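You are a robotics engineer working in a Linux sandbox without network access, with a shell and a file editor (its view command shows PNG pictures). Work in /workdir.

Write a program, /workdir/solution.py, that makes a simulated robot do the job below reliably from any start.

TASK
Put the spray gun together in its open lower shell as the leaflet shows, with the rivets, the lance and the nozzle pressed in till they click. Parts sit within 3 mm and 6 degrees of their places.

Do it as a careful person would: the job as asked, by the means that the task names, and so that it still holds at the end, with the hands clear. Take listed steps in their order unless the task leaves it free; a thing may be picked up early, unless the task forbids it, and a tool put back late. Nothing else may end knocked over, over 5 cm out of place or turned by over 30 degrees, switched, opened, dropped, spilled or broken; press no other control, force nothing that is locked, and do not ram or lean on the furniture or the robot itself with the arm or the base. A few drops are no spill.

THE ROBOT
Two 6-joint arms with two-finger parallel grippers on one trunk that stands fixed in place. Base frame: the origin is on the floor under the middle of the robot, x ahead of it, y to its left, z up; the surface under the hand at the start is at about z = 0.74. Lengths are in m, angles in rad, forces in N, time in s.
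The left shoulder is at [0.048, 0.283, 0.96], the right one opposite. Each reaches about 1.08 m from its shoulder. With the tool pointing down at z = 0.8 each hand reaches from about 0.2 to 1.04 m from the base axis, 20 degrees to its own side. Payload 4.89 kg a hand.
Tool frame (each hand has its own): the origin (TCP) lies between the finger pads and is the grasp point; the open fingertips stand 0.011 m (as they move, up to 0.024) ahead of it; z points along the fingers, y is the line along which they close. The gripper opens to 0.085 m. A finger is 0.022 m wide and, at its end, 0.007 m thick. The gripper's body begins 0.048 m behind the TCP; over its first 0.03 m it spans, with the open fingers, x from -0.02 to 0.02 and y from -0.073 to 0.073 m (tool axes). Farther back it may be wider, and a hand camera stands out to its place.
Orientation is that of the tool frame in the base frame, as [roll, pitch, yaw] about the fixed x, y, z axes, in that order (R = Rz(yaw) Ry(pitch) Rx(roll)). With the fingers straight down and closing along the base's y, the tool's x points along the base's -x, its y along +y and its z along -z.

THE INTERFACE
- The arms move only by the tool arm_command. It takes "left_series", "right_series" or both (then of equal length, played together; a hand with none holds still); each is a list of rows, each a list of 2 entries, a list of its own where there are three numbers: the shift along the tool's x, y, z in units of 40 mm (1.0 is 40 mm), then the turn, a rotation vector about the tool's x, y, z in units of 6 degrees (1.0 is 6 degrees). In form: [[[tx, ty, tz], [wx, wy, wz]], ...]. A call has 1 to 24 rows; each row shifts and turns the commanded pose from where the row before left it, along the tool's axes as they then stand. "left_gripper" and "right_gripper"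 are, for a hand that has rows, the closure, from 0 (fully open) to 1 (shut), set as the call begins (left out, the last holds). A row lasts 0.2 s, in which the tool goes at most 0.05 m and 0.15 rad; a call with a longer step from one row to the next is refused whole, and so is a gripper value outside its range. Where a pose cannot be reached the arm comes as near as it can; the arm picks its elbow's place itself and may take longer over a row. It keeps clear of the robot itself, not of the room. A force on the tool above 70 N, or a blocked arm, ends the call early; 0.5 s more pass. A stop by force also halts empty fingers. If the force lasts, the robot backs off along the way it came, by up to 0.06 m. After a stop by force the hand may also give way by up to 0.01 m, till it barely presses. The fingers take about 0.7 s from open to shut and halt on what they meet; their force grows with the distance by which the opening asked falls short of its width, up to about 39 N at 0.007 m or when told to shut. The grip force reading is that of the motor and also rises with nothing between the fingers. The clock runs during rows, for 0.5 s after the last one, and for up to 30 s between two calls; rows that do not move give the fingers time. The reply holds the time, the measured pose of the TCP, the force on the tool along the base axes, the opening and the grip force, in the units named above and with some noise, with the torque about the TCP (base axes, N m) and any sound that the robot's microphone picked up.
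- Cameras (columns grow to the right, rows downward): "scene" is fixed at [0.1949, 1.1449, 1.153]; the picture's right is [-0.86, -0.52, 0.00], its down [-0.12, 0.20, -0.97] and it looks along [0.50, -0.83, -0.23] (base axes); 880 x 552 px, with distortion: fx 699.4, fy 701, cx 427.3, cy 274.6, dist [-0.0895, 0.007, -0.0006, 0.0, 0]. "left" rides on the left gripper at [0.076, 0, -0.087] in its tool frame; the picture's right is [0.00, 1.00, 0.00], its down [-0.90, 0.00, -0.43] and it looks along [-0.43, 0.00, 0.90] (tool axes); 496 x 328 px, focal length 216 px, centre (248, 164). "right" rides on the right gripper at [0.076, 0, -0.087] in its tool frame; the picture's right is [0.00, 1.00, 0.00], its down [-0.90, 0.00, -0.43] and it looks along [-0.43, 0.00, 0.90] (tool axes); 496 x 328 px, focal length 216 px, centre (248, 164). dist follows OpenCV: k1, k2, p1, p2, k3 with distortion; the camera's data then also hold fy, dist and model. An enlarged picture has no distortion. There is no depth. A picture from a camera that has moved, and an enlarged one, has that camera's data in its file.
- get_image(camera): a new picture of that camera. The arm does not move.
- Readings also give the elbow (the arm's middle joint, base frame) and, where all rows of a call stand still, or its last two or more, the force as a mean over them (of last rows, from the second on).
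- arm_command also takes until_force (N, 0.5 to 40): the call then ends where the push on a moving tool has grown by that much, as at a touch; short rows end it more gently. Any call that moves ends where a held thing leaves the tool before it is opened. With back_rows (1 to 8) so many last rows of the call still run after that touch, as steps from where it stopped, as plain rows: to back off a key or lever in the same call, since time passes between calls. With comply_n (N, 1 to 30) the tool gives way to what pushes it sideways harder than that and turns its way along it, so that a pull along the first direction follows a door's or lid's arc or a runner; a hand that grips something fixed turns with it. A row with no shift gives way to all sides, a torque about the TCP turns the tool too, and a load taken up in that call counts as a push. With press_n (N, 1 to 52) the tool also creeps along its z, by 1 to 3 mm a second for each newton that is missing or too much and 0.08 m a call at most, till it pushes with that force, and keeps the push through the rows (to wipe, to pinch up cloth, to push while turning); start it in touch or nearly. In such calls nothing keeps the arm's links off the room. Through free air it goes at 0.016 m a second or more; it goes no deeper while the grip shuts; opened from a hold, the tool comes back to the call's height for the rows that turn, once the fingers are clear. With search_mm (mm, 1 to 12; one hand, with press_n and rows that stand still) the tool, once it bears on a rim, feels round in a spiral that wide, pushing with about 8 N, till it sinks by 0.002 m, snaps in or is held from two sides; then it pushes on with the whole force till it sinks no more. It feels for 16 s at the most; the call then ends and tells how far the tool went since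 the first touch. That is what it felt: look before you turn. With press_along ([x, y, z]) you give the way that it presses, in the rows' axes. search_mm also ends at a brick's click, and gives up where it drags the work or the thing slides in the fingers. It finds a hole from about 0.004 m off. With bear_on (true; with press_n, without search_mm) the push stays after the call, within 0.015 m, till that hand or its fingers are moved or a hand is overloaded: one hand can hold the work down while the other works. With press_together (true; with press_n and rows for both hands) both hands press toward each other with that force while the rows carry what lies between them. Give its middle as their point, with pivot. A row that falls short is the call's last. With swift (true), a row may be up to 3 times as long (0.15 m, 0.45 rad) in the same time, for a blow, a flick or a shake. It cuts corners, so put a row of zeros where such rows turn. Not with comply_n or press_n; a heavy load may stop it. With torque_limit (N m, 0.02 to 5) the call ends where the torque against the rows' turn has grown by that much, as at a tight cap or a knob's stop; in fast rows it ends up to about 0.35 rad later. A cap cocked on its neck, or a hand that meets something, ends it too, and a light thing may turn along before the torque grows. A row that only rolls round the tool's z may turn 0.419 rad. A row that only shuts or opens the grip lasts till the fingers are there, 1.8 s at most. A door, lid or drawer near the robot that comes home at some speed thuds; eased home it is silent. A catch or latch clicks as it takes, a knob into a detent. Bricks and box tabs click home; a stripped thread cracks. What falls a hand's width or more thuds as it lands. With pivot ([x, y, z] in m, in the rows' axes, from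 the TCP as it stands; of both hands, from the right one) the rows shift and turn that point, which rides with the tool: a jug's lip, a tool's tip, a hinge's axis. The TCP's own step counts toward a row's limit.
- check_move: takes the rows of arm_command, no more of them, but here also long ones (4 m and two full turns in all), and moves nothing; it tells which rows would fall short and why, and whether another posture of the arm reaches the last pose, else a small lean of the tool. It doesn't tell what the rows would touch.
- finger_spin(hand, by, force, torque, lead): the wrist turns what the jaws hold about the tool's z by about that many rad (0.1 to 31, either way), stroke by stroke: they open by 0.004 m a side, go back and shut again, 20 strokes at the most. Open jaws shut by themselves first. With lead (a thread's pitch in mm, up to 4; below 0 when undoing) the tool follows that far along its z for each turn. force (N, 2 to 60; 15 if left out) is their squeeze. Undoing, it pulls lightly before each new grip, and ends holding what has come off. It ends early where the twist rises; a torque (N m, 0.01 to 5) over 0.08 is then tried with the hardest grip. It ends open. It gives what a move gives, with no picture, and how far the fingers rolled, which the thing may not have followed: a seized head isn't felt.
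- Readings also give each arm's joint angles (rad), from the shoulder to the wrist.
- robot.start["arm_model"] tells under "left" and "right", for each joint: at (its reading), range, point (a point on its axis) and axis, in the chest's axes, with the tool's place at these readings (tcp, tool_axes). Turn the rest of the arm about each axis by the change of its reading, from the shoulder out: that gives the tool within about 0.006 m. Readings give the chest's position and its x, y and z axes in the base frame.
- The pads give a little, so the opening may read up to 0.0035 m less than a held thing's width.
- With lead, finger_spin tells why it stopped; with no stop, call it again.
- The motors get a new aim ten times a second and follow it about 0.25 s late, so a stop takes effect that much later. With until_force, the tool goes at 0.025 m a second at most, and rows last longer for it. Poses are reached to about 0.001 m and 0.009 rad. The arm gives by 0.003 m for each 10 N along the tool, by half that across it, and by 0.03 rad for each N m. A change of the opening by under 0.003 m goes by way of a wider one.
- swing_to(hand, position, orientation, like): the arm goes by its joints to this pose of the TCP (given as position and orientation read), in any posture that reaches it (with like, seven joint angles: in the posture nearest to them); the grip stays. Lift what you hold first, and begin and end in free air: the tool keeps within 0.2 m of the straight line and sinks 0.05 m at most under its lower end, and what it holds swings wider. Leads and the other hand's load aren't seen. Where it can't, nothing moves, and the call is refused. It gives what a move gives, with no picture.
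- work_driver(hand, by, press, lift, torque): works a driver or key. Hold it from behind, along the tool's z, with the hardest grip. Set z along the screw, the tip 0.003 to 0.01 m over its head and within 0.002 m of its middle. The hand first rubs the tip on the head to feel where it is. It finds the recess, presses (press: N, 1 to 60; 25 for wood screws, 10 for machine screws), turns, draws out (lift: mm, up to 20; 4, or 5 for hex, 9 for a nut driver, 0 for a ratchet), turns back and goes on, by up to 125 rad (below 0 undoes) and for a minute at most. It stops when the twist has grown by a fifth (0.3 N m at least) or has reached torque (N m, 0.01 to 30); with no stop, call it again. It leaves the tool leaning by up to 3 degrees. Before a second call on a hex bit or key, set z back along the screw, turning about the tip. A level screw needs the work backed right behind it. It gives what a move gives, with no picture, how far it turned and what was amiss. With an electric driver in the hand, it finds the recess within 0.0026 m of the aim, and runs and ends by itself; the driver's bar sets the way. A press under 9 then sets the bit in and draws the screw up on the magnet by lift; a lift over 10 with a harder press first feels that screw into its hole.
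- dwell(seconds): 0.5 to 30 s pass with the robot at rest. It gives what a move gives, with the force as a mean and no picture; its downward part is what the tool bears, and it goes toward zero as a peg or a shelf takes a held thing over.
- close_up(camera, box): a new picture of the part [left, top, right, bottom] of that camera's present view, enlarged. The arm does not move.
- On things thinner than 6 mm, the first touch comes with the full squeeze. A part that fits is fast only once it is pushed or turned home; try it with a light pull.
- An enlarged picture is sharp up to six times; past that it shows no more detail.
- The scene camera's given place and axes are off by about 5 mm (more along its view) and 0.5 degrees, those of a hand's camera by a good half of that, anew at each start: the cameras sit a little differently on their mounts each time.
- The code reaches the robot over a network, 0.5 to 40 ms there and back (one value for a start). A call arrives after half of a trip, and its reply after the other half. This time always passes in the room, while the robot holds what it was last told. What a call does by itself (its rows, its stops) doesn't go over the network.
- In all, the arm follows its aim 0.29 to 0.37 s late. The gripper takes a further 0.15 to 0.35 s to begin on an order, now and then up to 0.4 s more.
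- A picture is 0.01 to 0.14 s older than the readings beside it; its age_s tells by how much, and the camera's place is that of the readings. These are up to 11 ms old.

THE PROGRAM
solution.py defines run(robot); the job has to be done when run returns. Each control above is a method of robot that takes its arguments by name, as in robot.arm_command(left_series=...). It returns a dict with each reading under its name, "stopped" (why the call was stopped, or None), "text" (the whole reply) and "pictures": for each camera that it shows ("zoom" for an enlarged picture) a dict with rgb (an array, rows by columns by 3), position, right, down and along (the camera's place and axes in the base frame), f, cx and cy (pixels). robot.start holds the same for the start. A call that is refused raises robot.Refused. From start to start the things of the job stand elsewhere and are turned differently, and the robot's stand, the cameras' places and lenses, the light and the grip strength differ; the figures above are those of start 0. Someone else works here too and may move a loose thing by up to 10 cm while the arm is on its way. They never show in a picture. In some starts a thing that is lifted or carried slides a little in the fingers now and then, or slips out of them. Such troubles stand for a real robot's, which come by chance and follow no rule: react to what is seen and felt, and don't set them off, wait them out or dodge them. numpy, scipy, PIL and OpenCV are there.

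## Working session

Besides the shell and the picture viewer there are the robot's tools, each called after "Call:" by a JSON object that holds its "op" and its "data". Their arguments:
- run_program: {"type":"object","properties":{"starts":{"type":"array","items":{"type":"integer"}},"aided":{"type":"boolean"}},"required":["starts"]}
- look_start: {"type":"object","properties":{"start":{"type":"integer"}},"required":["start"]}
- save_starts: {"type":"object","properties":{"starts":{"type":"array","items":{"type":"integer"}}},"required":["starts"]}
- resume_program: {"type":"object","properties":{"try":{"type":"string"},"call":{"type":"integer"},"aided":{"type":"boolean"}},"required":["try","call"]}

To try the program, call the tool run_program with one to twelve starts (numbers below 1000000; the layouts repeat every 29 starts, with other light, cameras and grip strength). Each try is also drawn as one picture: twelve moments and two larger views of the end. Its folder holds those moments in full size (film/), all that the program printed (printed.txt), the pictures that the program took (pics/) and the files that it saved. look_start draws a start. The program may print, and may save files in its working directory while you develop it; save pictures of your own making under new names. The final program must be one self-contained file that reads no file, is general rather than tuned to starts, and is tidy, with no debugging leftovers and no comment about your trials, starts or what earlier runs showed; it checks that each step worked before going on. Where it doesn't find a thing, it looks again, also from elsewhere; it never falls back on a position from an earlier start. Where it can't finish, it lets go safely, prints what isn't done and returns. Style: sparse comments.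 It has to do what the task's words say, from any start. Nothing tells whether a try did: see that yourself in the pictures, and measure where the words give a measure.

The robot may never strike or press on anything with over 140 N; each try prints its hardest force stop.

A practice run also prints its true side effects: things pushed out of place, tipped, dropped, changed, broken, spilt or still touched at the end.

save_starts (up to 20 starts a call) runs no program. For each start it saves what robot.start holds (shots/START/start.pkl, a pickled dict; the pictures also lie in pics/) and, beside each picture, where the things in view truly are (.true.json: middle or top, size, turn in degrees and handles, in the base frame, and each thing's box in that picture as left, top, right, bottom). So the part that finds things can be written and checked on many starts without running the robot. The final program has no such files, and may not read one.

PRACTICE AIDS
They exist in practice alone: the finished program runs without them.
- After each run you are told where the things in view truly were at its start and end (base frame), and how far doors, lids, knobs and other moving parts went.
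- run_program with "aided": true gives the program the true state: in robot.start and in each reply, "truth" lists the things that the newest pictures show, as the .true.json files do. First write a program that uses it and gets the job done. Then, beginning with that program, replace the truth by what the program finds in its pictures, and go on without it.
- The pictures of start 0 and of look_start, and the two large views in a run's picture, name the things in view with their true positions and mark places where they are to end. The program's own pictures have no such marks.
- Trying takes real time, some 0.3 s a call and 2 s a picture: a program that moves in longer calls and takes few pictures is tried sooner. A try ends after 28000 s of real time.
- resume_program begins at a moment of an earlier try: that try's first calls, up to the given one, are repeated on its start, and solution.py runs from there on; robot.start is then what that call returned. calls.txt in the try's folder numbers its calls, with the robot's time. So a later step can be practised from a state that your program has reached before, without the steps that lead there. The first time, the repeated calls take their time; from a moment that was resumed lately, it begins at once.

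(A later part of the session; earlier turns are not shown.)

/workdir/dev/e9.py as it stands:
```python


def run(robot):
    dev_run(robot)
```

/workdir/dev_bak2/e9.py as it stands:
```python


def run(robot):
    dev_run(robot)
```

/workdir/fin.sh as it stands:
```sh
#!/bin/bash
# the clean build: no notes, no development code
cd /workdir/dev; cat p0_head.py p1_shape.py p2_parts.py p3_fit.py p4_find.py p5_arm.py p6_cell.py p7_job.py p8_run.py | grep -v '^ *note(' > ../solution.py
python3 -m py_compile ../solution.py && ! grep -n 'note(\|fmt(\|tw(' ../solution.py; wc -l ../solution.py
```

Call:
{"op": "run_program", "data": {"starts": [134,135,136,137,138,139,140,141,142,143,144,145], "aided": true}}

```text
start 134: the program ran to its end; ended at 767 s after 501 calls; force stops 0; side effects: none; picture: runs/049_start134/film.png
truly, at the start (base frame, m): lower gun shell middle [0.8, 0.02, 0.754], turned -84.0 degrees; gun valve pipe middle [0.787, 0.302, 0.751], turned 109.0 degrees; gun trigger middle [0.8, 0.236, 0.75], turned -90.0 degrees; trigger lock middle [0.693, 0.242, 0.75], turned -67.0 degrees; top gun shell middle [0.76, -0.262, 0.748], turned -69.0 degrees; push rivet middle [0.93, -0.137, 0.76], turned 180.0 degrees; push rivet middle [0.93, -0.173, 0.76], turned 180.0 degrees; push rivet middle [0.93, -0.209, 0.76], turned 180.0 degrees; push rivet middle [0.93, -0.245, 0.76], turned 180.0 degrees; push rivet middle [0.93, -0.281, 0.76], turned 180.0 degrees; short lance middle [0.622, -0.018, 0.751], turned 14.0 degrees; lance nozzle middle [0.93, -0.338, 0.773], turned -167.0 degrees; black lead middle [0.693, -0.436, 0.743]; black plug middle [0.78, -0.415, 0.746], turned -90.0 degrees; black plug middle [0.78, -0.457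, 0.746], turned -90.0 degrees; red plug middle [0.784, -0.509, 0.746], turned -90.0 degrees
truly, at the end (base frame, m): lower gun shell middle [0.747, 0.048, 0.754], turned 89.0 degrees; gun valve pipe middle [0.77, 0.033, 0.756], turned -35.0 degrees; gun trigger middle [0.749, 0.057, 0.754], turned 90.0 degrees; trigger lock middle [0.812, 0.102, 0.755], turned 91.0 degrees; top gun shell middle [0.747, 0.047, 0.764], turned 89.0 degrees; push rivet middle [0.756, 0.103, 0.762], turned 178.0 degrees; push rivet middle [0.668, 0.069, 0.762], turned 179.0 degrees; push rivet middle [0.822, 0.008, 0.762], turned 178.0 degrees; push rivet middle [0.669, -0.042, 0.762], turned 178.0 degrees; push rivet middle [0.699, -0.022, 0.762], turned 178.0 degrees; short lance middle [0.682, -0.17, 0.756], turned -179.0 degrees; lance nozzle middle [0.681, -0.266, 0.756], turned 68.0 degrees; black lead middle [0.693, -0.436, 0.743]; black plug middle [0.78, -0.415, 0.746], turned -90.0 degrees; red lead middle [0.697, -0.53, 0.743]; black plug middle [0.78, -0.457, 0.746], turned -90.0 degrees
the lance slipped; trying again
done 750.0 493

start 135: the program ran to its end; ended at 742 s after 483 calls; force stops 0; side effects: none; picture: runs/049_start135/film.png
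truly, at the start (base frame, m): lower gun shell middle [0.841, 0.009, 0.754], turned -87.0 degrees; gun valve pipe middle [0.786, 0.288, 0.751], turned 92.0 degrees; gun trigger middle [0.8, 0.304, 0.75], turned -59.0 degrees; trigger lock middle [0.685, 0.265, 0.75], turned -117.0 degrees; top gun shell middle [0.773, -0.232, 0.748], turned -88.0 degrees; push rivet middle [0.93, -0.137, 0.76], turned 180.0 degrees; push rivet middle [0.93, -0.173, 0.76], turned 180.0 degrees; push rivet middle [0.93, -0.209, 0.76], turned 180.0 degrees; push rivet middle [0.93, -0.245, 0.76], turned 180.0 degrees; push rivet middle [0.93, -0.281, 0.76], turned 180.0 degrees; short lance middle [0.695, 0.019, 0.751], turned 25.0 degrees; lance nozzle middle [0.93, -0.338, 0.773], turned -167.0 degrees; black lead middle [0.693, -0.436, 0.743]; black plug middle [0.78, -0.415, 0.746], turned -90.0 degrees; black plug middle [0.78, -0.457, 0.746], turned -90.0 degrees; red lead middle [0.697, -0.53, 0.743]
truly, at the end (base frame, m): lower gun shell middle [0.749, 0.05, 0.754], turned 91.0 degrees; gun valve pipe middle [0.773, 0.036, 0.756], turned -33.0 degrees; gun trigger middle [0.751, 0.059, 0.754], turned 91.0 degrees; trigger lock middle [0.812, 0.106, 0.755], turned 92.0 degrees; top gun shell middle [0.749, 0.05, 0.764], turned 91.0 degrees; push rivet middle [0.756, 0.106, 0.762], turned -176.0 degrees; push rivet middle [0.67, 0.069, 0.762], turned -179.0 degrees; push rivet middle [0.824, 0.012, 0.762], turned 179.0 degrees; push rivet middle [0.673, -0.042, 0.762], turned -180.0 degrees; push rivet middle [0.703, -0.021, 0.762], turned 179.0 degrees; short lance middle [0.691, -0.169, 0.756], turned -137.0 degrees; lance nozzle middle [0.693, -0.265, 0.755], turned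 54.0 degrees; black lead middle [0.693, -0.436, 0.743]; black plug middle [0.78, -0.415, 0.746], turned -90.0 degrees; red lead middle [0.697, -0.53, 0.743]; black plug middle [0.78, -0.457, 0.746], turned -90.0 degrees
done 721.7 473

start 136: the program ran to its end; ended at 708 s after 453 calls; force stops 0; side effects: none; picture: runs/049_start136/film.png
truly, at the start (base frame, m): lower gun shell middle [0.823, 0.012, 0.754], turned -82.0 degrees; gun valve pipe middle [0.781, 0.297, 0.751], turned 97.0 degrees; gun trigger middle [0.758, 0.307, 0.75], turned -110.0 degrees; trigger lock middle [0.723, 0.391, 0.75], turned -125.0 degrees; top gun shell middle [0.763, -0.264, 0.748], turned -78.0 degrees; push rivet middle [0.93, -0.137, 0.76], turned 180.0 degrees; push rivet middle [0.93, -0.173, 0.76], turned 180.0 degrees; push rivet middle [0.93, -0.209, 0.76], turned 180.0 degrees; push rivet middle [0.93, -0.245, 0.76], turned 180.0 degrees; push rivet middle [0.93, -0.281, 0.76], turned 180.0 degrees; short lance middle [0.664, 0.026, 0.751], turned 24.0 degrees; lance nozzle middle [0.93, -0.338, 0.773], turned -167.0 degrees; black lead middle [0.693, -0.436, 0.743]; black plug middle [0.78, -0.415, 0.746], turned -90.0 degrees; black plug middle [0.78, -0.457, 0.746], turned -90.0 degrees; red lead middle [0.697, -0.53, 0.743]
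truly, at the end (base frame, m): lower gun shell middle [0.747, 0.048, 0.754], turned 90.0 degrees; gun valve pipe middle [0.77, 0.034, 0.756], turned -34.0 degrees; gun trigger middle [0.748, 0.058, 0.754], turned 90.0 degrees; trigger lock middle [0.811, 0.103, 0.755], turned 91.0 degrees; top gun shell middle [0.747, 0.048, 0.764], turned 90.0 degrees; push rivet middle [0.754, 0.104, 0.762], turned -177.0 degrees; push rivet middle [0.667, 0.069, 0.762], turned 180.0 degrees; push rivet middle [0.821, 0.009, 0.762], turned 179.0 degrees; push rivet middle [0.669, -0.042, 0.762], turned 179.0 degrees; push rivet middle [0.699, -0.021, 0.762], turned 179.0 degrees; short lance middle [0.684, -0.169, 0.756], turned -37.0 degrees; lance nozzle middle [0.683, -0.266, 0.756], turned 84.0 degrees; black lead middle [0.693, -0.436, 0.743]; black plug middle [0.78, -0.415, 0.746], turned -90.0 degrees; red lead middle [0.697, -0.53, 0.743]; black plug middle [0.78, -0.457, 0.746], turned -90.0 degrees
the trigger was not gripped; trying again
done 690.8 445

start 137: the program ran to its end; ended at 768 s after 499 calls; force stops 0; side effects: none; picture: runs/049_start137/film.png
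truly, at the start (base frame, m): lower gun shell middle [0.831, 0.021, 0.754], turned -78.0 degrees; gun valve pipe middle [0.844, 0.351, 0.751], turned 106.0 degrees; gun trigger middle [0.707, 0.182, 0.75], turned -88.0 degrees; trigger lock middle [0.656, 0.258, 0.75], turned -62.0 degrees; top gun shell middle [0.786, -0.274, 0.748], turned -94.0 degrees; push rivet middle [0.93, -0.137, 0.76], turned 180.0 degrees; push rivet middle [0.93, -0.173, 0.76], turned 180.0 degrees; push rivet middle [0.93, -0.209, 0.76], turned 180.0 degrees; push rivet middle [0.93, -0.245, 0.76], turned 180.0 degrees; push rivet middle [0.93, -0.281, 0.76], turned 180.0 degrees; short lance middle [0.677, 0.015, 0.751], turned 11.0 degrees; lance nozzle middle [0.93, -0.338, 0.773], turned -167.0 degrees; black lead middle [0.693, -0.436, 0.743]; black plug middle [0.78, -0.415, 0.746], turned -90.0 degrees; black plug middle [0.78, -0.457, 0.746], turned -90.0 degrees; red lead middle [0.697, -0.53, 0.743]
truly, at the end (base frame, m): lower gun shell middle [0.746, 0.047, 0.754], turned 90.0 degrees; gun valve pipe middle [0.769, 0.032, 0.756], turned -34.0 degrees; gun trigger middle [0.748, 0.056, 0.754], turned 90.0 degrees; trigger lock middle [0.81, 0.102, 0.755], turned 90.0 degrees; top gun shell middle [0.746, 0.046, 0.764], turned 90.0 degrees; push rivet middle [0.754, 0.102, 0.762], turned 179.0 degrees; push rivet middle [0.667, 0.067, 0.762], turned 179.0 degrees; push rivet middle [0.82, 0.007, 0.762], turned 179.0 degrees; push rivet middle [0.668, -0.044, 0.762], turned 178.0 degrees; push rivet middle [0.698, -0.023, 0.762], turned -45.0 degrees; short lance middle [0.682, -0.171, 0.756], turned -175.0 degrees; lance nozzle middle [0.682, -0.267, 0.755], turned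 70.0 degrees; black lead middle [0.693, -0.436, 0.743]; black plug middle [0.78, -0.415, 0.746], turned -90.0 degrees; red lead middle [0.697, -0.53, 0.743]; black plug middle [0.78, -0.457, 0.746], turned -90.0 degrees
the rivet 5 slipped; trying again
done 751.0 491

start 138: the program ran to its end; ended at 729 s after 467 calls; force stops 0; side effects: none; picture: runs/049_start138/film.png
truly, at the start (base frame, m): lower gun shell middle [0.84, 0.01, 0.754], turned -89.0 degrees; gun valve pipe middle [0.758, 0.269, 0.751], turned 105.0 degrees; gun trigger middle [0.677, 0.224, 0.75], turned -53.0 degrees; trigger lock middle [0.79, 0.349, 0.75], turned -70.0 degrees; top gun shell middle [0.742, -0.248, 0.748], turned -78.0 degrees; push rivet middle [0.93, -0.137, 0.76], turned 180.0 degrees; push rivet middle [0.93, -0.173, 0.76], turned 180.0 degrees; push rivet middle [0.93, -0.209, 0.76], turned 180.0 degrees; push rivet middle [0.93, -0.245, 0.76], turned 180.0 degrees; push rivet middle [0.93, -0.281, 0.76], turned 180.0 degrees; short lance middle [0.671, -0.017, 0.751], turned -13.0 degrees; lance nozzle middle [0.93, -0.338, 0.773], turned -167.0 degrees; black lead middle [0.693, -0.436, 0.743]; black plug middle [0.78, -0.415, 0.746], turned -90.0 degrees; black plug middle [0.78, -0.457, 0.746], turned -90.0 degrees; red lead middle [0.697, -0.53, 0.743]
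truly, at the end (base frame, m): lower gun shell middle [0.747, 0.048, 0.754], turned 90.0 degrees; gun valve pipe middle [0.77, 0.033, 0.756], turned -34.0 degrees; gun trigger middle [0.748, 0.057, 0.754], turned 90.0 degrees; trigger lock middle [0.811, 0.103, 0.755], turned 91.0 degrees; top gun shell middle [0.747, 0.048, 0.764], turned 90.0 degrees; push rivet middle [0.754, 0.104, 0.762], turned -178.0 degrees; push rivet middle [0.667, 0.068, 0.762], turned 180.0 degrees; push rivet middle [0.821, 0.009, 0.762], turned -179.0 degrees; push rivet middle [0.669, -0.043, 0.762], turned 180.0 degrees; push rivet middle [0.699, -0.022, 0.762], turned 180.0 degrees; short lance middle [0.684, -0.17, 0.756], turned -112.0 degrees; lance nozzle middle [0.684, -0.266, 0.756], turned 62.0 degrees; black lead middle [0.693, -0.436, 0.743]; black plug middle [0.78, -0.415, 0.746], turned -90.0 degrees; red lead middle [0.697, -0.53, 0.743]; black plug middle [0.78, -0.457, 0.746], turned -90.0 degrees
the trigger was not gripped; trying again
done 712.1 459

start 139: the program ran to its end; ended at 786 s after 521 calls; force stops 0; side effects: none; picture: runs/049_start139/film.png
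truly, at the start (base frame, m): lower gun shell middle [0.844, 0.035, 0.754], turned -77.0 degrees; gun valve pipe middle [0.854, 0.325, 0.751], turned 119.0 degrees; gun trigger middle [0.699, 0.279, 0.75], turned -124.0 degrees; trigger lock middle [0.663, 0.406, 0.75], turned -102.0 degrees; top gun shell middle [0.729, -0.256, 0.748], turned -86.0 degrees; push rivet middle [0.93, -0.137, 0.76], turned 180.0 degrees; push rivet middle [0.93, -0.173, 0.76], turned 180.0 degrees; push rivet middle [0.93, -0.209, 0.76], turned 180.0 degrees; push rivet middle [0.93, -0.245, 0.76], turned 180.0 degrees; push rivet middle [0.93, -0.281, 0.76], turned 180.0 degrees; short lance middle [0.655, 0.089, 0.751], turned 30.0 degrees; lance nozzle middle [0.93, -0.338, 0.773], turned -167.0 degrees; black lead middle [0.693, -0.436, 0.743]; black plug middle [0.78, -0.415, 0.746], turned -90.0 degrees; black plug middle [0.78, -0.457, 0.746], turned -90.0 degrees; red lead middle [0.697, -0.53, 0.743]
truly, at the end (base frame, m): lower gun shell middle [0.744, 0.047, 0.754], turned 89.0 degrees; gun valve pipe middle [0.767, 0.033, 0.756], turned -35.0 degrees; gun trigger middle [0.746, 0.056, 0.754], turned 89.0 degrees; trigger lock middle [0.808, 0.102, 0.755], turned 89.0 degrees; top gun shell middle [0.744, 0.047, 0.764], turned 89.0 degrees; push rivet middle [0.752, 0.103, 0.762], turned 179.0 degrees; push rivet middle [0.665, 0.069, 0.762], turned 179.0 degrees; push rivet middle [0.818, 0.008, 0.762], turned 173.0 degrees; push rivet middle [0.666, -0.042, 0.762], turned 180.0 degrees; push rivet middle [0.696, -0.022, 0.762], turned -180.0 degrees; short lance middle [0.68, -0.17, 0.756], turned -15.0 degrees; lance nozzle middle [0.679, -0.266, 0.756], turned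 43.0 degrees; black lead middle [0.693, -0.436, 0.743]; black plug middle [0.78, -0.415, 0.746], turned -90.0 degrees; red lead middle [0.697, -0.53, 0.743]; black plug middle [0.78, -0.457, 0.746], turned -90.0 degrees
done 767.6 512

start 140: the program ran to its end; ended at 702 s after 453 calls; force stops 0; side effects: none; picture: runs/049_start140/film.png
truly, at the start (base frame, m): lower gun shell middle [0.808, 0.009, 0.754], turned -92.0 degrees; gun valve pipe middle [0.795, 0.314, 0.751], turned 130.0 degrees; gun trigger middle [0.748, 0.309, 0.75], turned -70.0 degrees; trigger lock middle [0.784, 0.411, 0.75], turned -119.0 degrees; top gun shell middle [0.764, -0.27, 0.748], turned -91.0 degrees; push rivet middle [0.93, -0.137, 0.76], turned 180.0 degrees; push rivet middle [0.93, -0.173, 0.76], turned 180.0 degrees; push rivet middle [0.93, -0.209, 0.76], turned 180.0 degrees; push rivet middle [0.93, -0.245, 0.76], turned 180.0 degrees; push rivet middle [0.93, -0.281, 0.76], turned 180.0 degrees; short lance middle [0.634, 0.003, 0.751], turned 5.0 degrees; lance nozzle middle [0.93, -0.338, 0.773], turned -167.0 degrees; black lead middle [0.693, -0.436, 0.743]; black plug middle [0.78, -0.415, 0.746], turned -90.0 degrees; black plug middle [0.78, -0.457, 0.746], turned -90.0 degrees; red lead middle [0.697, -0.53, 0.743]
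truly, at the end (base frame, m): lower gun shell middle [0.745, 0.047, 0.754], turned 91.0 degrees; gun valve pipe middle [0.768, 0.033, 0.756], turned -33.0 degrees; gun trigger middle [0.747, 0.056, 0.754], turned 91.0 degrees; trigger lock middle [0.809, 0.103, 0.755], turned 92.0 degrees; top gun shell middle [0.745, 0.047, 0.764], turned 91.0 degrees; push rivet middle [0.752, 0.103, 0.762], turned 175.0 degrees; push rivet middle [0.666, 0.067, 0.762], turned 179.0 degrees; push rivet middle [0.82, 0.009, 0.762], turned -179.0 degrees; push rivet middle [0.669, -0.044, 0.762], turned 180.0 degrees; push rivet middle [0.699, -0.023, 0.762], turned 180.0 degrees; short lance middle [0.685, -0.171, 0.756], turned -53.0 degrees; lance nozzle middle [0.686, -0.267, 0.755], turned 127.0 degrees; black lead middle [0.693, -0.436, 0.743]; black plug middle [0.78, -0.415, 0.746], turned -90.0 degrees; red lead middle [0.697, -0.53, 0.743]; black plug middle [0.78, -0.457, 0.746], turned -90.0 degrees
done 684.9 445

start 141: the program ran to its end; ended at 757 s after 481 calls; force stops 0; side effects: none; picture: runs/049_start141/film.png
truly, at the start (base frame, m): lower gun shell middle [0.876, 0.041, 0.754], turned -96.0 degrees; gun valve pipe middle [0.833, 0.339, 0.751], turned 100.0 degrees; gun trigger middle [0.763, 0.315, 0.75], turned -77.0 degrees; trigger lock middle [0.647, 0.298, 0.75], turned -135.0 degrees; top gun shell middle [0.769, -0.276, 0.748], turned -88.0 degrees; push rivet middle [0.93, -0.137, 0.76], turned 180.0 degrees; push rivet middle [0.93, -0.173, 0.76], turned 180.0 degrees; push rivet middle [0.93, -0.209, 0.76], turned 180.0 degrees; push rivet middle [0.93, -0.245, 0.76], turned 180.0 degrees; push rivet middle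 [0.93, -0.281, 0.76], turned 180.0 degrees; short lance middle [0.722, 0.083, 0.751], turned 11.0 degrees; lance nozzle middle [0.93, -0.338, 0.773], turned -167.0 degrees; black lead middle [0.693, -0.436, 0.743]; black plug middle [0.78, -0.415, 0.746], turned -90.0 degrees
truly, at the end (base frame, m): lower gun shell middle [0.751, 0.049, 0.754], turned 89.0 degrees; gun valve pipe middle [0.774, 0.034, 0.756], turned -35.0 degrees; gun trigger middle [0.753, 0.059, 0.754], turned 90.0 degrees; trigger lock middle [0.815, 0.104, 0.755], turned 89.0 degrees; top gun shell middle [0.751, 0.049, 0.764], turned 89.0 degrees; push rivet middle [0.759, 0.105, 0.762], turned 180.0 degrees; push rivet middle [0.672, 0.071, 0.762], turned 179.0 degrees; push rivet middle [0.825, 0.01, 0.762], turned 180.0 degrees; push rivet middle [0.672, -0.04, 0.762], turned 180.0 degrees; push rivet middle [0.703, -0.02, 0.762], turned 178.0 degrees; short lance middle [0.686, -0.168, 0.756], turned -107.0 degrees; lance nozzle middle [0.685, -0.264, 0.756], turned 44.0 degrees; black lead middle [0.693, -0.436, 0.743]; black plug middle [0.78, -0.415, 0.746], turned -90.0 degrees; red lead middle [0.697, -0.53, 0.743]; black plug middle [0.78, -0.457, 0.746], turned -90.0 degrees
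done 739.4 473

start 142: the program ran to its end; ended at 782 s after 512 calls; force stops 0; side effects: none; picture: runs/049_start142/film.png
truly, at the start (base frame, m): lower gun shell middle [0.845, 0.052, 0.754], turned -95.0 degrees; gun valve pipe middle [0.798, 0.343, 0.751], turned 99.0 degrees; gun trigger middle [0.693, 0.328, 0.75], turned -91.0 degrees; trigger lock middle [0.808, 0.366, 0.75], turned -71.0 degrees; top gun shell middle [0.715, -0.191, 0.748], turned -91.0 degrees; push rivet middle [0.93, -0.137, 0.76], turned 180.0 degrees; push rivet middle [0.93, -0.173, 0.76], turned 180.0 degrees; push rivet middle [0.93, -0.209, 0.76], turned 180.0 degrees; push rivet middle [0.93, -0.245, 0.76], turned 180.0 degrees; push rivet middle [0.93, -0.281, 0.76], turned 180.0 degrees; short lance middle [0.69, 0.033, 0.751], turned 6.0 degrees; lance nozzle middle [0.93, -0.338, 0.773], turned -167.0 degrees; black lead middle [0.693, -0.436, 0.743]; black plug middle [0.78, -0.415, 0.746], turned -90.0 degrees; red lead middle [0.697, -0.53, 0.743]; black plug middle [0.78, -0.457, 0.746], turned -90.0 degrees
truly, at the end (base frame, m): lower gun shell middle [0.753, 0.052, 0.754], turned 91.0 degrees; gun valve pipe middle [0.776, 0.037, 0.756], turned -33.0 degrees; gun trigger middle [0.755, 0.061, 0.754], turned 91.0 degrees; trigger lock middle [0.816, 0.108, 0.755], turned 91.0 degrees; top gun shell middle [0.753, 0.052, 0.764], turned 91.0 degrees; push rivet middle [0.76, 0.108, 0.762], turned -177.0 degrees; push rivet middle [0.673, 0.071, 0.762], turned -180.0 degrees; push rivet middle [0.828, 0.014, 0.762], turned -180.0 degrees; push rivet middle [0.676, -0.04, 0.762], turned -180.0 degrees; push rivet middle [0.706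, -0.018, 0.762], turned 179.0 degrees; short lance middle [0.693, -0.167, 0.756], turned -84.0 degrees; lance nozzle middle [0.694, -0.263, 0.756], turned 132.0 degrees; black lead middle [0.693, -0.436, 0.743]; black plug middle [0.78, -0.415, 0.746], turned -90.0 degrees; red lead middle [0.697, -0.53, 0.743]; black plug middle [0.78, -0.457, 0.746], turned -90.0 degrees
the trigger was not gripped; trying again
done 764.8 504

start 143: the program ran to its end; ended at 687 s after 464 calls; force stops 0; side effects: none; picture: runs/049_start143/film.png
truly, at the start (base frame, m): lower gun shell middle [0.853, 0.022, 0.754], turned -84.0 degrees; gun valve pipe middle [0.833, 0.311, 0.751], turned 82.0 degrees; gun trigger middle [0.698, 0.32, 0.75], turned -90.0 degrees; trigger lock middle [0.714, 0.392, 0.75], turned -132.0 degrees; top gun shell middle [0.781, -0.267, 0.748], turned -89.0 degrees; push rivet middle [0.93, -0.137, 0.76], turned 180.0 degrees; push rivet middle [0.93, -0.173, 0.76], turned 180.0 degrees; push rivet middle [0.93, -0.209, 0.76], turned 180.0 degrees; push rivet middle [0.93, -0.245, 0.76], turned 180.0 degrees; push rivet middle [0.93, -0.281, 0.76], turned 180.0 degrees; short lance middle [0.645, 0.105, 0.751], turned 25.0 degrees; lance nozzle middle [0.93, -0.338, 0.773], turned -167.0 degrees
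truly, at the end (base frame, m): lower gun shell middle [0.746, 0.048, 0.754], turned 89.0 degrees; gun valve pipe middle [0.769, 0.033, 0.756], turned -35.0 degrees; gun trigger middle [0.748, 0.057, 0.754], turned 89.0 degrees; trigger lock middle [0.811, 0.102, 0.755], turned 90.0 degrees; top gun shell middle [0.746, 0.048, 0.764], turned 89.0 degrees; push rivet middle [0.755, 0.103, 0.762], turned 179.0 degrees; push rivet middle [0.667, 0.07, 0.762], turned 178.0 degrees; push rivet middle [0.82, 0.007, 0.762], turned 179.0 degrees; push rivet middle [0.667, -0.041, 0.762], turned 177.0 degrees; push rivet middle [0.697, -0.021, 0.762], turned 178.0 degrees; short lance middle [0.679, -0.169, 0.756], turned -16.0 degrees; lance nozzle middle [0.677, -0.265, 0.756], turned 39.0 degrees; black lead middle [0.693, -0.436, 0.743]; black plug middle [0.78, -0.415, 0.746], turned -90.0 degrees; red lead middle [0.697, -0.53, 0.743]; black plug middle [0.78, -0.457, 0.746], turned -90.0 degrees
done 667.7 454

start 144: the program ran to its end; ended at 728 s after 473 calls; force stops 0; side effects: none; picture: runs/049_start144/film.png
truly, at the start (base frame, m): lower gun shell middle [0.864, 0.056, 0.754], turned -79.0 degrees; gun valve pipe middle [0.768, 0.347, 0.751], turned 98.0 degrees; gun trigger middle [0.745, 0.299, 0.75], turned -104.0 degrees; trigger lock middle [0.773, 0.369, 0.75], turned -81.0 degrees; top gun shell middle [0.736, -0.25, 0.748], turned -76.0 degrees; push rivet middle [0.93, -0.137, 0.76], turned 180.0 degrees; push rivet middle [0.93, -0.173, 0.76], turned 180.0 degrees; push rivet middle [0.93, -0.209, 0.76], turned 180.0 degrees; push rivet middle [0.93, -0.245, 0.76], turned 180.0 degrees; push rivet middle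 [0.93, -0.281, 0.76], turned 180.0 degrees; short lance middle [0.698, 0.083, 0.751], turned 10.0 degrees; lance nozzle middle [0.93, -0.338, 0.773], turned -167.0 degrees; black lead middle [0.693, -0.436, 0.743]; black plug middle [0.78, -0.415, 0.746], turned -90.0 degrees; black plug middle [0.78, -0.457, 0.746], turned -90.0 degrees
truly, at the end (base frame, m): lower gun shell middle [0.748, 0.048, 0.754], turned 90.0 degrees; gun valve pipe middle [0.771, 0.034, 0.756], turned -34.0 degrees; gun trigger middle [0.75, 0.057, 0.754], turned 90.0 degrees; trigger lock middle [0.812, 0.104, 0.755], turned 90.0 degrees; top gun shell middle [0.748, 0.048, 0.764], turned 90.0 degrees; push rivet middle [0.756, 0.104, 0.762], turned 178.0 degrees; push rivet middle [0.669, 0.068, 0.762], turned 179.0 degrees; push rivet middle [0.823, 0.01, 0.762], turned 180.0 degrees; push rivet middle [0.671, -0.043, 0.762], turned 180.0 degrees; push rivet middle [0.701, -0.022, 0.762], turned -178.0 degrees; short lance middle [0.687, -0.17, 0.756], turned -19.0 degrees; lance nozzle middle [0.687, -0.266, 0.756], turned 70.0 degrees; black lead middle [0.693, -0.436, 0.743]; black plug middle [0.78, -0.415, 0.746], turned -90.0 degrees; red lead middle [0.697, -0.53, 0.743]; black plug middle [0.78, -0.457, 0.746], turned -90.0 degrees
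the trigger was not gripped; trying again
done 710.5 465

start 145: the program ran to its end; ended at 746 s after 486 calls; force stops 0; side effects: none; picture: runs/049_start145/film.png
truly, at the start (base frame, m): lower gun shell middle [0.848, 0.013, 0.754], turned -90.0 degrees; gun valve pipe middle [0.789, 0.301, 0.751], turned 130.0 degrees; gun trigger middle [0.775, 0.255, 0.75], turned -80.0 degrees; trigger lock middle [0.76, 0.428, 0.75], turned -71.0 degrees; top gun shell middle [0.788, -0.272, 0.748], turned -91.0 degrees; push rivet middle [0.93, -0.137, 0.76], turned 180.0 degrees; push rivet middle [0.93, -0.173, 0.76], turned 180.0 degrees; push rivet middle [0.93, -0.209, 0.76], turned 180.0 degrees; push rivet middle [0.93, -0.245, 0.76], turned 180.0 degrees; push rivet middle [0.93, -0.281, 0.76], turned 180.0 degrees; short lance middle [0.638, 0.007, 0.751], turned 20.0 degrees; lance nozzle middle [0.93, -0.338, 0.773], turned -167.0 degrees; black lead middle [0.693, -0.436, 0.743]; black plug middle [0.78, -0.415, 0.746], turned -90.0 degrees; red lead middle [0.697, -0.53, 0.743]
truly, at the end (base frame, m): lower gun shell middle [0.748, 0.049, 0.754], turned 90.0 degrees; gun valve pipe middle [0.771, 0.034, 0.756], turned -34.0 degrees; gun trigger middle [0.75, 0.058, 0.754], turned 91.0 degrees; trigger lock middle [0.812, 0.104, 0.755], turned 92.0 degrees; top gun shell middle [0.748, 0.049, 0.764], turned 90.0 degrees; push rivet middle [0.756, 0.104, 0.762], turned -179.0 degrees; push rivet middle [0.669, 0.069, 0.762], turned -178.0 degrees; push rivet middle [0.823, 0.01, 0.762], turned -180.0 degrees; push rivet middle [0.672, -0.042, 0.762], turned -180.0 degrees; push rivet middle [0.701, -0.021, 0.762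], turned 178.0 degrees; short lance middle [0.688, -0.17, 0.756], turned -180.0 degrees; lance nozzle middle [0.688, -0.265, 0.755], turned 120.0 degrees; black lead middle [0.693, -0.436, 0.743]; black plug middle [0.78, -0.415, 0.746], turned -90.0 degrees; red lead middle [0.697, -0.53, 0.743]; black plug middle [0.78, -0.457, 0.746], turned -90.0 degrees
the lance slipped; trying again
done 729.0 478
```

```bash
cd /workdir; python3 dev/st.py 049 | cut -c1-230; wc -l /tmp/mc_a.txt; grep -v "^ok" /tmp/mc_a.txt | cut -c1-300; pgrep -f mc.py
```

```text
049_start134 Fmax 14.3 | aside trigger left [829.15 285.33 740.28 yaw  ; SLID valve pipe [1.51, -0.26, 1.84, -0.88, -3.42, 0.52] ; MISHAP the lance slipped ; lance@7.7
049_start135 Fmax 12.3 | trigger lock@21.1 ; SLID rivet 4 [0.43, 1.21, -0.99, 4.08, 0.47, -0.21] ; rivet 4@24.1 ; rivet 4@24.9
049_start136 Fmax 7.5 | MISHAP the trigger was not gripped ; rivet 4@23.8
049_start137 Fmax 7.3 | MISHAP the rivet 5 slipped ; aside rivet 5 right [824.85 -168.40 745.96 ya ; rivet 5@9.1
     rivets 5 off: ['rivet -40,-74,22 89']
049_start138 Fmax 12.8 | MISHAP the trigger was not gripped ; trigger@20.0 ; rivet 1@23.5
049_start139 Fmax 14.6 | valve pipe@6.5 ; trigger@19.8 ; SLID rivet 3 [-0.44, 1.42, 0.43, 4.33, 1.48, -0.16]
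049_start140 Fmax 14.5 | SLID rivet 3 [-0.73, 1.71, 0.34, 3.74, 1.24, -0.62]
049_start141 Fmax 9.0 | 
049_start142 Fmax 13.2 | trigger lock@20.9 ; MISHAP the trigger was not gripped ; trigger@20.8 ; trigger@20.8 ; trigger@21.5 ; rivet 4@23.3
     rivets 5 off: ['rivet -91,79,22 89']
049_start143 Fmax 14.2 | trigger@20.3 ; lance@10.1 ; lance@11.0
     rivets 5 off: ['rivet -40,-75,22 90']
049_start144 Fmax 8.4 | valve pipe@7.2 ; MISHAP the trigger was not gripped
049_start145 Fmax 14.2 | MISHAP the lance slipped
522 /tmp/mc_a.txt
```

```bash
cd /workdir; ./fin.sh; mkdir -p dev_bak3; cp dev/p[0-8]_*.py dev/x_*.py dev/e9.py dev_bak3/; cp solution.py dev_bak3/solution_050.py; python3 - <<'E'
import ast,collections,re
src=open('solution.py').read(); t=ast.parse(src)
loads=collections.Counter(); 
for n in ast.walk(t):
    if isinstance(n,ast.Name) and isinstance(n.ctx,ast.Load): loads[n.id]+=1
    if isinstance(n,ast.Attribute) and isinstance(n.ctx,ast.Load): loads[n.attr]+=1
for n in ast.walk(t):
    if isinstance(n,(ast.FunctionDef,ast.ClassDef)) and not loads[n.name] and not n.name.startswith('__'): print('unused def',n.name)
    if isinstance(n,ast.Attribute) and isinstance(n.ctx,ast.Store) and not loads[n.attr]: print('unused attr',n.attr,n.lineno)
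    if isinstance(n,(ast.Import,ast.ImportFrom)):
        for a in n.names:
            if not loads[(a.asname or a.name)]: print('unused import',a.name)
for n in t.body:
    if isinstance(n,ast.Assign):
        for x in ast.walk(n):
            if isinstance(x,ast.Name) and isinstance(x.ctx,ast.Store) and not loads[x.id]: print('unused global',x.id)
for f in ast.walk(t):
    if isinstance(f,ast.FunctionDef):
        L={x.id for x in ast.walk(f) if isinstance(x,ast.Name) and isinstance(x.ctx,ast.Load)}
        for x in ast.walk(f):
            if isinstance(x,ast.Name) and isinstance(x.ctx,ast.Store) and x.id not in L and x.id!='_': print('unused local',f.name,x.id)
        for a in f.args.args:
            if a.arg not in L and a.arg!='self': print('unused arg',f.name,a.arg)
print([ (i+1,len(l)) for i,l in enumerate(src.split('\n')) if len(l)>120])
print(re.findall(r'open\(|truth|pickle|print\(.*',src))
E
grep -n '#' solution.py
```

```text
1647 ../solution.py
[(559, 122), (701, 122), (1024, 124), (1153, 130), (1379, 123), (1453, 122), (1575, 129), (1580, 130), (1620, 129), (1622, 127), (1624, 121)]
["print(f'{mishap}; trying again')", "print('The spray gun is put together.')", 'print(f\'Stopped, since {trouble}. Not done: {", ".join(name for name, _ in steps)}.\')']
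22:# ---------------------------------------------------------------- geometry
97:# ---------------------------------------------------------------- part models
189:# The gun's frame: origin in the middle of the lower shell's underside, x toward the handle, y toward the top.
313:# ---------------------------------------------------------------- fitting models to pictures
545:# ---------------------------------------------------------------- finding parts in pictures
726:# ---------------------------------------------------------------- arms
902:# ---------------------------------------------------------------- the work cell
1065:    # -------- seeing
1216:    # -------- handling
1402:# ---------------------------------------------------------------- the job
1447:    # -------- sliding the gun
1513:    # -------- the steps
```

```bash
cd /workdir; cat dev/p1_shape.py dev/p4_find.py
```

```text
# ---------------------------------------------------------------- part models

TABLE, BLACK, HOLE, STEEL, GREY, RED, YELLOW, GREEN, WHITE, FINGER = range(10)
ALONG_X = ry(np.pi / 2)


class Shape:
    """Flat faces and the edges between them, given in mm."""

    def __init__(self):
        self.faces, self.stuff, self.edge_list = [], [], []

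    def face(self, loops, stuff, place):
        self.faces.append([apply(place, np.asarray(loop, float) * MM) for loop in loops])
        self.stuff.append(stuff)
        return len(self.faces) - 1

    def edge(self, a, b, one, other, place, weight):
        self.edge_list.append((*apply(place, np.array([a, b]) * MM), one, other, weight))

    def prism(self, loops, z0, z1, stuff, place=np.eye(4), weight=1.0, foot=1.0, lid=None):
        """The first loop is the outline, the others are openings; foot weighs the lower edges."""
        loops = [np.asarray(loop, float) for loop in loops]
        loops = [loop if (cv2.contourArea(np.float32(loop), True) > 0) == (i == 0) else loop[::-1]
                 for i, loop in enumerate(loops)]
        low, high = ([np.c_[loop, np.full(len(loop), z)] for loop in loops] for z in (z0, z1))
        top = self.face(high, lid or stuff, place)
        bottom = self.face([loop[::-1] for loop in low], stuff, place)
        for a, b in zip(low, high):
            walls = [self.face([[a[i - 1], a[i], b[i], b[i - 1]]], stuff, place) for i in range(len(a))]
            for i, side in enumerate(walls):
                self.edge(b[i - 1], b[i], top, side, place, weight)
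                self.edge(a[i - 1], a[i], bottom, side, place, foot)
                self.edge(a[i - 1], b[i - 1], walls[i - 1], side, place, weight)
        return self

    def loft(self, rings, stuff, place=np.eye(4), weight=1.0):
        """A closed body through rings that run anticlockwise about a rising z."""
        band = [self.face([rings[0][::-1]], stuff, place)] * len(rings[0])
        for a, b in zip(rings, rings[1:]):
            walls = [self.face([[a[i - 1], a[i], b[i], b[i - 1]]], stuff, place) for i in range(len(a))]
            for i, side in enumerate(walls):
                self.edge(a[i - 1], a[i], band[i], side, place, weight)
                self.edge(a[i - 1], b[i - 1], walls[i - 1], side, place, weight)
            band = walls
        cap = self.face([rings[-1]], stuff, place)
        for i, side in enumerate(band):
            self.edge(rings[-1][i - 1], rings[-1][i], side, cap, place, weight)
        return self

    def lathe(self, profile, stuff, place=np.eye(4), sides=24, weight=1.0):
        rings = [np.c_[circle(0, 0, r, sides), np.full(sides, z)] for z, r in profile]
        return self.loft(rings, stuff, place, weight)

    def patch(self, outline, z, stuff, place=np.eye(4), weight=1.0):
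        ring = np.c_[outline, np.full(len(outline), z + 0.05)]
        face = self.face([ring], stuff, place)
        for i in range(len(ring)):
            self.edge(ring[i - 1], ring[i], face, face, place, weight)
        return self

    def done(self):
        self.stuff = np.array(self.stuff)
        self.normals = unit([np.cross(f[0], np.roll(f[0], -1, 0)).sum(0) for f in self.faces])
        self.anchors = np.array([f[0][0] for f in self.faces])
        self.corners = np.concatenate([loop for f in self.faces for loop in f])
        self.following = np.concatenate([np.roll(loop, -1, 0) for f in self.faces for loop in f])
        self.owner = np.concatenate([np.full(len(loop), i) for i, f in enumerate(self.faces) for loop in f])
        self.a, self.b, self.one, self.other, self.weight = map(np.array, zip(*self.edge_list))
        self.middle = (self.corners.min(0) + self.corners.max(0)) / 2
        self.dots = np.concatenate([np.linspace(a, b, 2 + int(norm(a - b) / (4 * MM))) for a, b in zip(self.a, self.b)])
        return self


def circle(x, y, r, sides=24):
    a = np.arange(sides) * 2 * np.pi / sides
    return np.c_[x + r * np.cos(a), y + r * np.sin(a)]


def box(x0, x1, y0, y1):
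    return np.array([(x0, y0), (x1, y0), (x1, y1), (x0, y1)], float)


def arc(x, y, r, start, end, count):
    a = np.linspace(start, end, count) * DEG
    return list(np.c_[x + r * np.cos(a), y + r * np.sin(a)])


def at_mm(x, y, z=0.0):
    return shift(x * MM, y * MM, z * MM)


# ---------------------------------------------------------------- finding parts in pictures

CELL = 2 * MM
BENCH = (0.45, 1.12, -0.62, 0.68)


class Relief:
    """How high things stand on the table, widened by a margin."""

    def __init__(self, bodies, table, margin=0.0):
        self.grid = np.full([int((BENCH[i + 1] - BENCH[i]) / CELL) for i in (2, 0)], table, np.float32)
        faces = [[apply(body.T, loop) for loop in face] for body in bodies for face in body.shape.faces]
        for loops in sorted(faces, key=lambda loops: loops[0][:, 2].max()):
            cv2.fillPoly(self.grid, [self.cells(loop) for loop in loops], max(loops[0][:, 2].max(), table))
        self.grid = cv2.dilate(self.grid, cv2.getStructuringElement(cv2.MORPH_ELLIPSE, (int(2 * margin / CELL) | 1,) * 2))

    def cells(self, points):
        return np.int32(np.clip((points[..., :2] - BENCH[::2]) / CELL, 0, np.array(self.grid.shape[::-1]) - 1))

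    def height(self, points):
        cells = self.cells(points)
        return self.grid[cells[..., 1], cells[..., 0]]

    def overlap(self, points):
        """How far these points must rise to lie over it."""
        return float((self.height(points) - points[:, 2]).max())


def lying(shape, turned=np.eye(4)):
    """The pose in which the shape, so turned, rests on z = 0 with its middle over the origin."""
    corners = apply(turned, shape.corners)
    return shift(*-(corners.min(0) + corners.max(0))[:2] / 2, -corners[:, 2].min()) @ turned


def plan_of(shape, lie, cell):
    """The stuffs that a lying shape shows from above."""
    half = int(norm(apply(lie, shape.corners)[:, :2], axis=1).max() / cell) + 8
    plan = np.zeros((2 * half + 1,) * 2, np.uint8)
    faces = [([apply(lie, loop) for loop in shape.faces[i]], int(shape.stuff[i]))
             for i in np.flatnonzero(shape.normals @ lie[2, :3] > 0.01)]
    for loops, stuff in sorted(faces, key=lambda face: face[0][0][:, 2].mean()):
        cv2.fillPoly(plan, [np.int32(16 * (half + loop[:, :2] / cell)) for loop in loops], stuff, shift=4)
    return plan


def correlate(image, kernel):
    return cv2.filter2D(np.float32(image), -1, np.float32(kernel), borderType=cv2.BORDER_CONSTANT)


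def spun(kernel, angle):
    spin = cv2.getRotationMatrix2D((len(kernel) // 2,) * 2, -angle / DEG, 1)
    return cv2.warpAffine(np.float32(kernel), spin, kernel.shape)


def peaks(scores, angles, places, lie, count):
    """The best poses, with their scores, that differ clearly in place or turn."""
    found = []
    for _ in range(count):
        k, i, j = np.unravel_index(scores.argmax(), scores.shape)
        found.append((float(scores[k, i, j]), pose(places[i, j]) @ rz(angles[k]) @ lie))
        scores[np.ix_(abs(wrap(angles - angles[k])) < 0.6, *(abs(np.arange(n) - m) < 11 for n, m in
                                                             zip(scores.shape[1:], (i, j))))] = -1
    return found


def ramp(value, none, full):
    return np.clip((value - none) / (full - none), 0, 1)


def covered(view, bodies, stuffs):
    """The pixels on which these bodies have faces of these stuffs."""
    mask = np.zeros(view.rgb.shape[:2], np.uint8)
    for body in bodies:
        T = body.seen_from(view)
        for i in np.flatnonzero(np.isin(body.shape.stuff, stuffs)):
            cv2.fillPoly(mask, [np.int32(view.pixels(apply(T, loop)).round()) for loop in body.shape.faces[i]], 1)
    return cv2.dilate(mask, np.ones((5, 5), np.uint8)) > 0


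def stuff_maps(view, others):
    """How much each pixel looks like each of the telling stuffs, where that isn't the other bodies' own."""
    r, g, b = view.colours(0.7).transpose(2, 0, 1)
    bright = (r + g + b) / 3
    level = np.percentile(bright[~covered(view, [view.fingers], FINGER)], 65)
    scale = bright + 0.15 * level
    maps = {RED: ramp((r - g - np.maximum(g - b, 0)) / scale, 0.08, 0.25),
            YELLOW: ramp((np.minimum(r, g) - b) / scale, 0.12, 0.3),
            GREEN: ramp((g - np.maximum(r, b)) / scale, 0.1, 0.25)}
    plain = 1 - np.maximum.reduce(list(maps.values()))
    maps[BLACK] = ramp(bright / level, 0.68, 0.48) * plain
    maps[WHITE] = ramp(bright / level, 1.0, 1.2) * plain
    return {stuff: np.float32(image * ~covered(view, [view.fingers, *others], (FINGER, stuff)))
            for stuff, image in maps.items()}


def by_colour(view, shape, lie, table, others):
    """The likeliest poses of a shape that lies so on the table: its colours where it has them, and not all round."""
    x, y = np.meshgrid(np.arange(*BENCH[:2], CELL), np.arange(*BENCH[2:], CELL))
    places = np.dstack([x, y, np.full(x.shape, table)])
    seen = apply(inv(view.camera), places + 0.75 * apply(lie, shape.corners)[:, 2].max() * UP)
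    rows, columns = np.nonzero(view.inside(view.pixels(seen), 0) & (seen[..., 2] > 0))
    crop = np.s_[rows.min():rows.max() + 1, columns.min():columns.max() + 1]
    pixels = np.float32(view.pixels(seen[crop]))
    blur = max(0.3, 0.4 * CELL * view.f / np.median(seen[rows, columns, 2]))
    plan, maps = plan_of(shape, lie, CELL), stuff_maps(view, others)
    masks = {stuff: np.uint8(plan == stuff) for stuff in maps if (plan == stuff).any()}
    total = sum(np.sqrt(mask.sum()) for mask in masks.values())
    angles = np.linspace(-np.pi, np.pi, int(np.clip(len(plan), 36, 90)), endpoint=False)
    scores = np.zeros((len(angles), *pixels.shape[:2]), np.float32)
    for stuff, mask in masks.items():
        ring = (cv2.distanceTransform(1 - mask, cv2.DIST_L2, 3) < 7) & (mask == 0)
        kernel = (mask / mask.sum() - ring / ring.sum()) * np.sqrt(mask.sum()) / total
        image = cv2.remap(cv2.GaussianBlur(maps[stuff], (0, 0), blur), pixels, None, cv2.INTER_LINEAR)
        scores += [correlate(image, spun(kernel, angle)) for angle in angles]
    return peaks(scores, angles, places[crop], lie, 3)


def by_silhouette(views, shape, others):
    """The likeliest poses, however tilted, of a shape of one colour: those that touch the planes of sight round the
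    largest patch of that colour in each view."""
    directions, normals, offsets = circle(0, 0, 1, 16), [], []
    for view in views:
        _, labels, stats, _ = cv2.connectedComponentsWithStats(np.uint8(stuff_maps(view, others)[shape.stuff[0]] > 0.7))
        if len(stats) < 2:
            return []
        patch = view.rays(np.argwhere(labels == 1 + stats[1:, 4].argmax())[:, ::-1].astype(float))
        outward = unit(np.c_[directions, -(patch[:, :2] @ directions.T).max(0)]) @ view.camera[:3, :3].T
        normals += list(outward)
        offsets += list(outward @ view.camera[:3, 3])
    angles = np.mgrid[-100:101:20, -60:61:10, 0:360:8].reshape(3, -1).T
    turns = Rotation.from_euler('xyz', angles, degrees=True)
    corners = np.unique(shape.corners, axis=0)
    needed = np.array([offsets - (normals @ R @ corners.T).max(1) for R in turns.as_matrix()])
    places = needed @ np.linalg.pinv(normals).T
    errors, found = abs(places @ np.transpose(normals) - needed).mean(1), []
    for _ in range(5):
        k = errors.argmin()
        found.append(pose(places[k], turns[k].as_matrix()))
        errors[(turns * turns[k].inv()).magnitude() < 30 * DEG] = np.inf
    return found


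def grain(image, blur, floor):
    """The direction of the image's slope, doubled so that its sign is lost, and faded where it is below the floor."""
    dy, dx = np.gradient(cv2.GaussianBlur(np.float32(image), (0, 0), blur))
    return (dx + 1j * dy) ** 2 / (dx ** 2 + dy ** 2 + floor ** 2)


def bluish(view):
    """How much bluer than its surroundings each pixel is, as a rivet is."""
    r, g, b = view.colours(1.0).transpose(2, 0, 1)
    tint = np.uint8(np.clip(128 + 8 * (b - (r + g) / 2), 0, 255))
    return ramp(tint - np.maximum(cv2.medianBlur(tint, int(view.f / 4) | 1), np.median(tint) - 12), 0, 36)


def by_outline(view, shape, lie, ground, centre, others):
    """The likeliest poses near the centre of a rivet that lies so on the ground: its tint, and edges along and across."""
    cell = CELL / 4
    places = np.dstack(np.meshgrid(*(c + cell * np.arange(-180, 181) for c in centre[:2])))
    places = np.dstack([places, ground.height(places)])
    pixels = np.float32(view.project(places + lie[2, 3] * UP))
    image, tint, clear = (cv2.remap(np.float32(layer), pixels, None, cv2.INTER_LINEAR) for layer in
                          (np.log(view.colours(0.8)[..., 2] + 25), bluish(view), ~covered(view, others, (GREY, STEEL))))
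    edges = grain(image, 0.8, 0.005) * clear * view.inside(pixels, 6)
    angles = np.arange(0, 360, 10 if abs(lie[2, 0]) < 0.9 else 360) * DEG
    plan, scores = plan_of(shape, lie, cell) > 0, []
    ring = (cv2.distanceTransform(np.uint8(~plan), cv2.DIST_L2, 3) < 8) & ~plan
    for angle in angles:
        outline = grain(spun(plan, angle), 1.2, 0.2)
        along = (outline * np.exp(-2j * angle)).real < 0
        kernels = [outline * side / abs(outline * side).sum() for side in (along, ~along)]
        scores.append(np.minimum(*(correlate(edges.real, k.real) + correlate(edges.imag, k.imag) for k in kernels))
                      + correlate(tint * clear, spun(plan / plan.sum() - ring / ring.sum(), angle)))
    return peaks(np.array(scores), angles, places, lie, min(len(angles), 3))


def balance(view):
    """Sets the lens's gains so that the greater part of this view, the table, is grey."""
    colour = np.median(view.rgb[~covered(view, [view.fingers], FINGER)], axis=0)
    view.lens.gains = np.float32(colour.mean() / colour)
```

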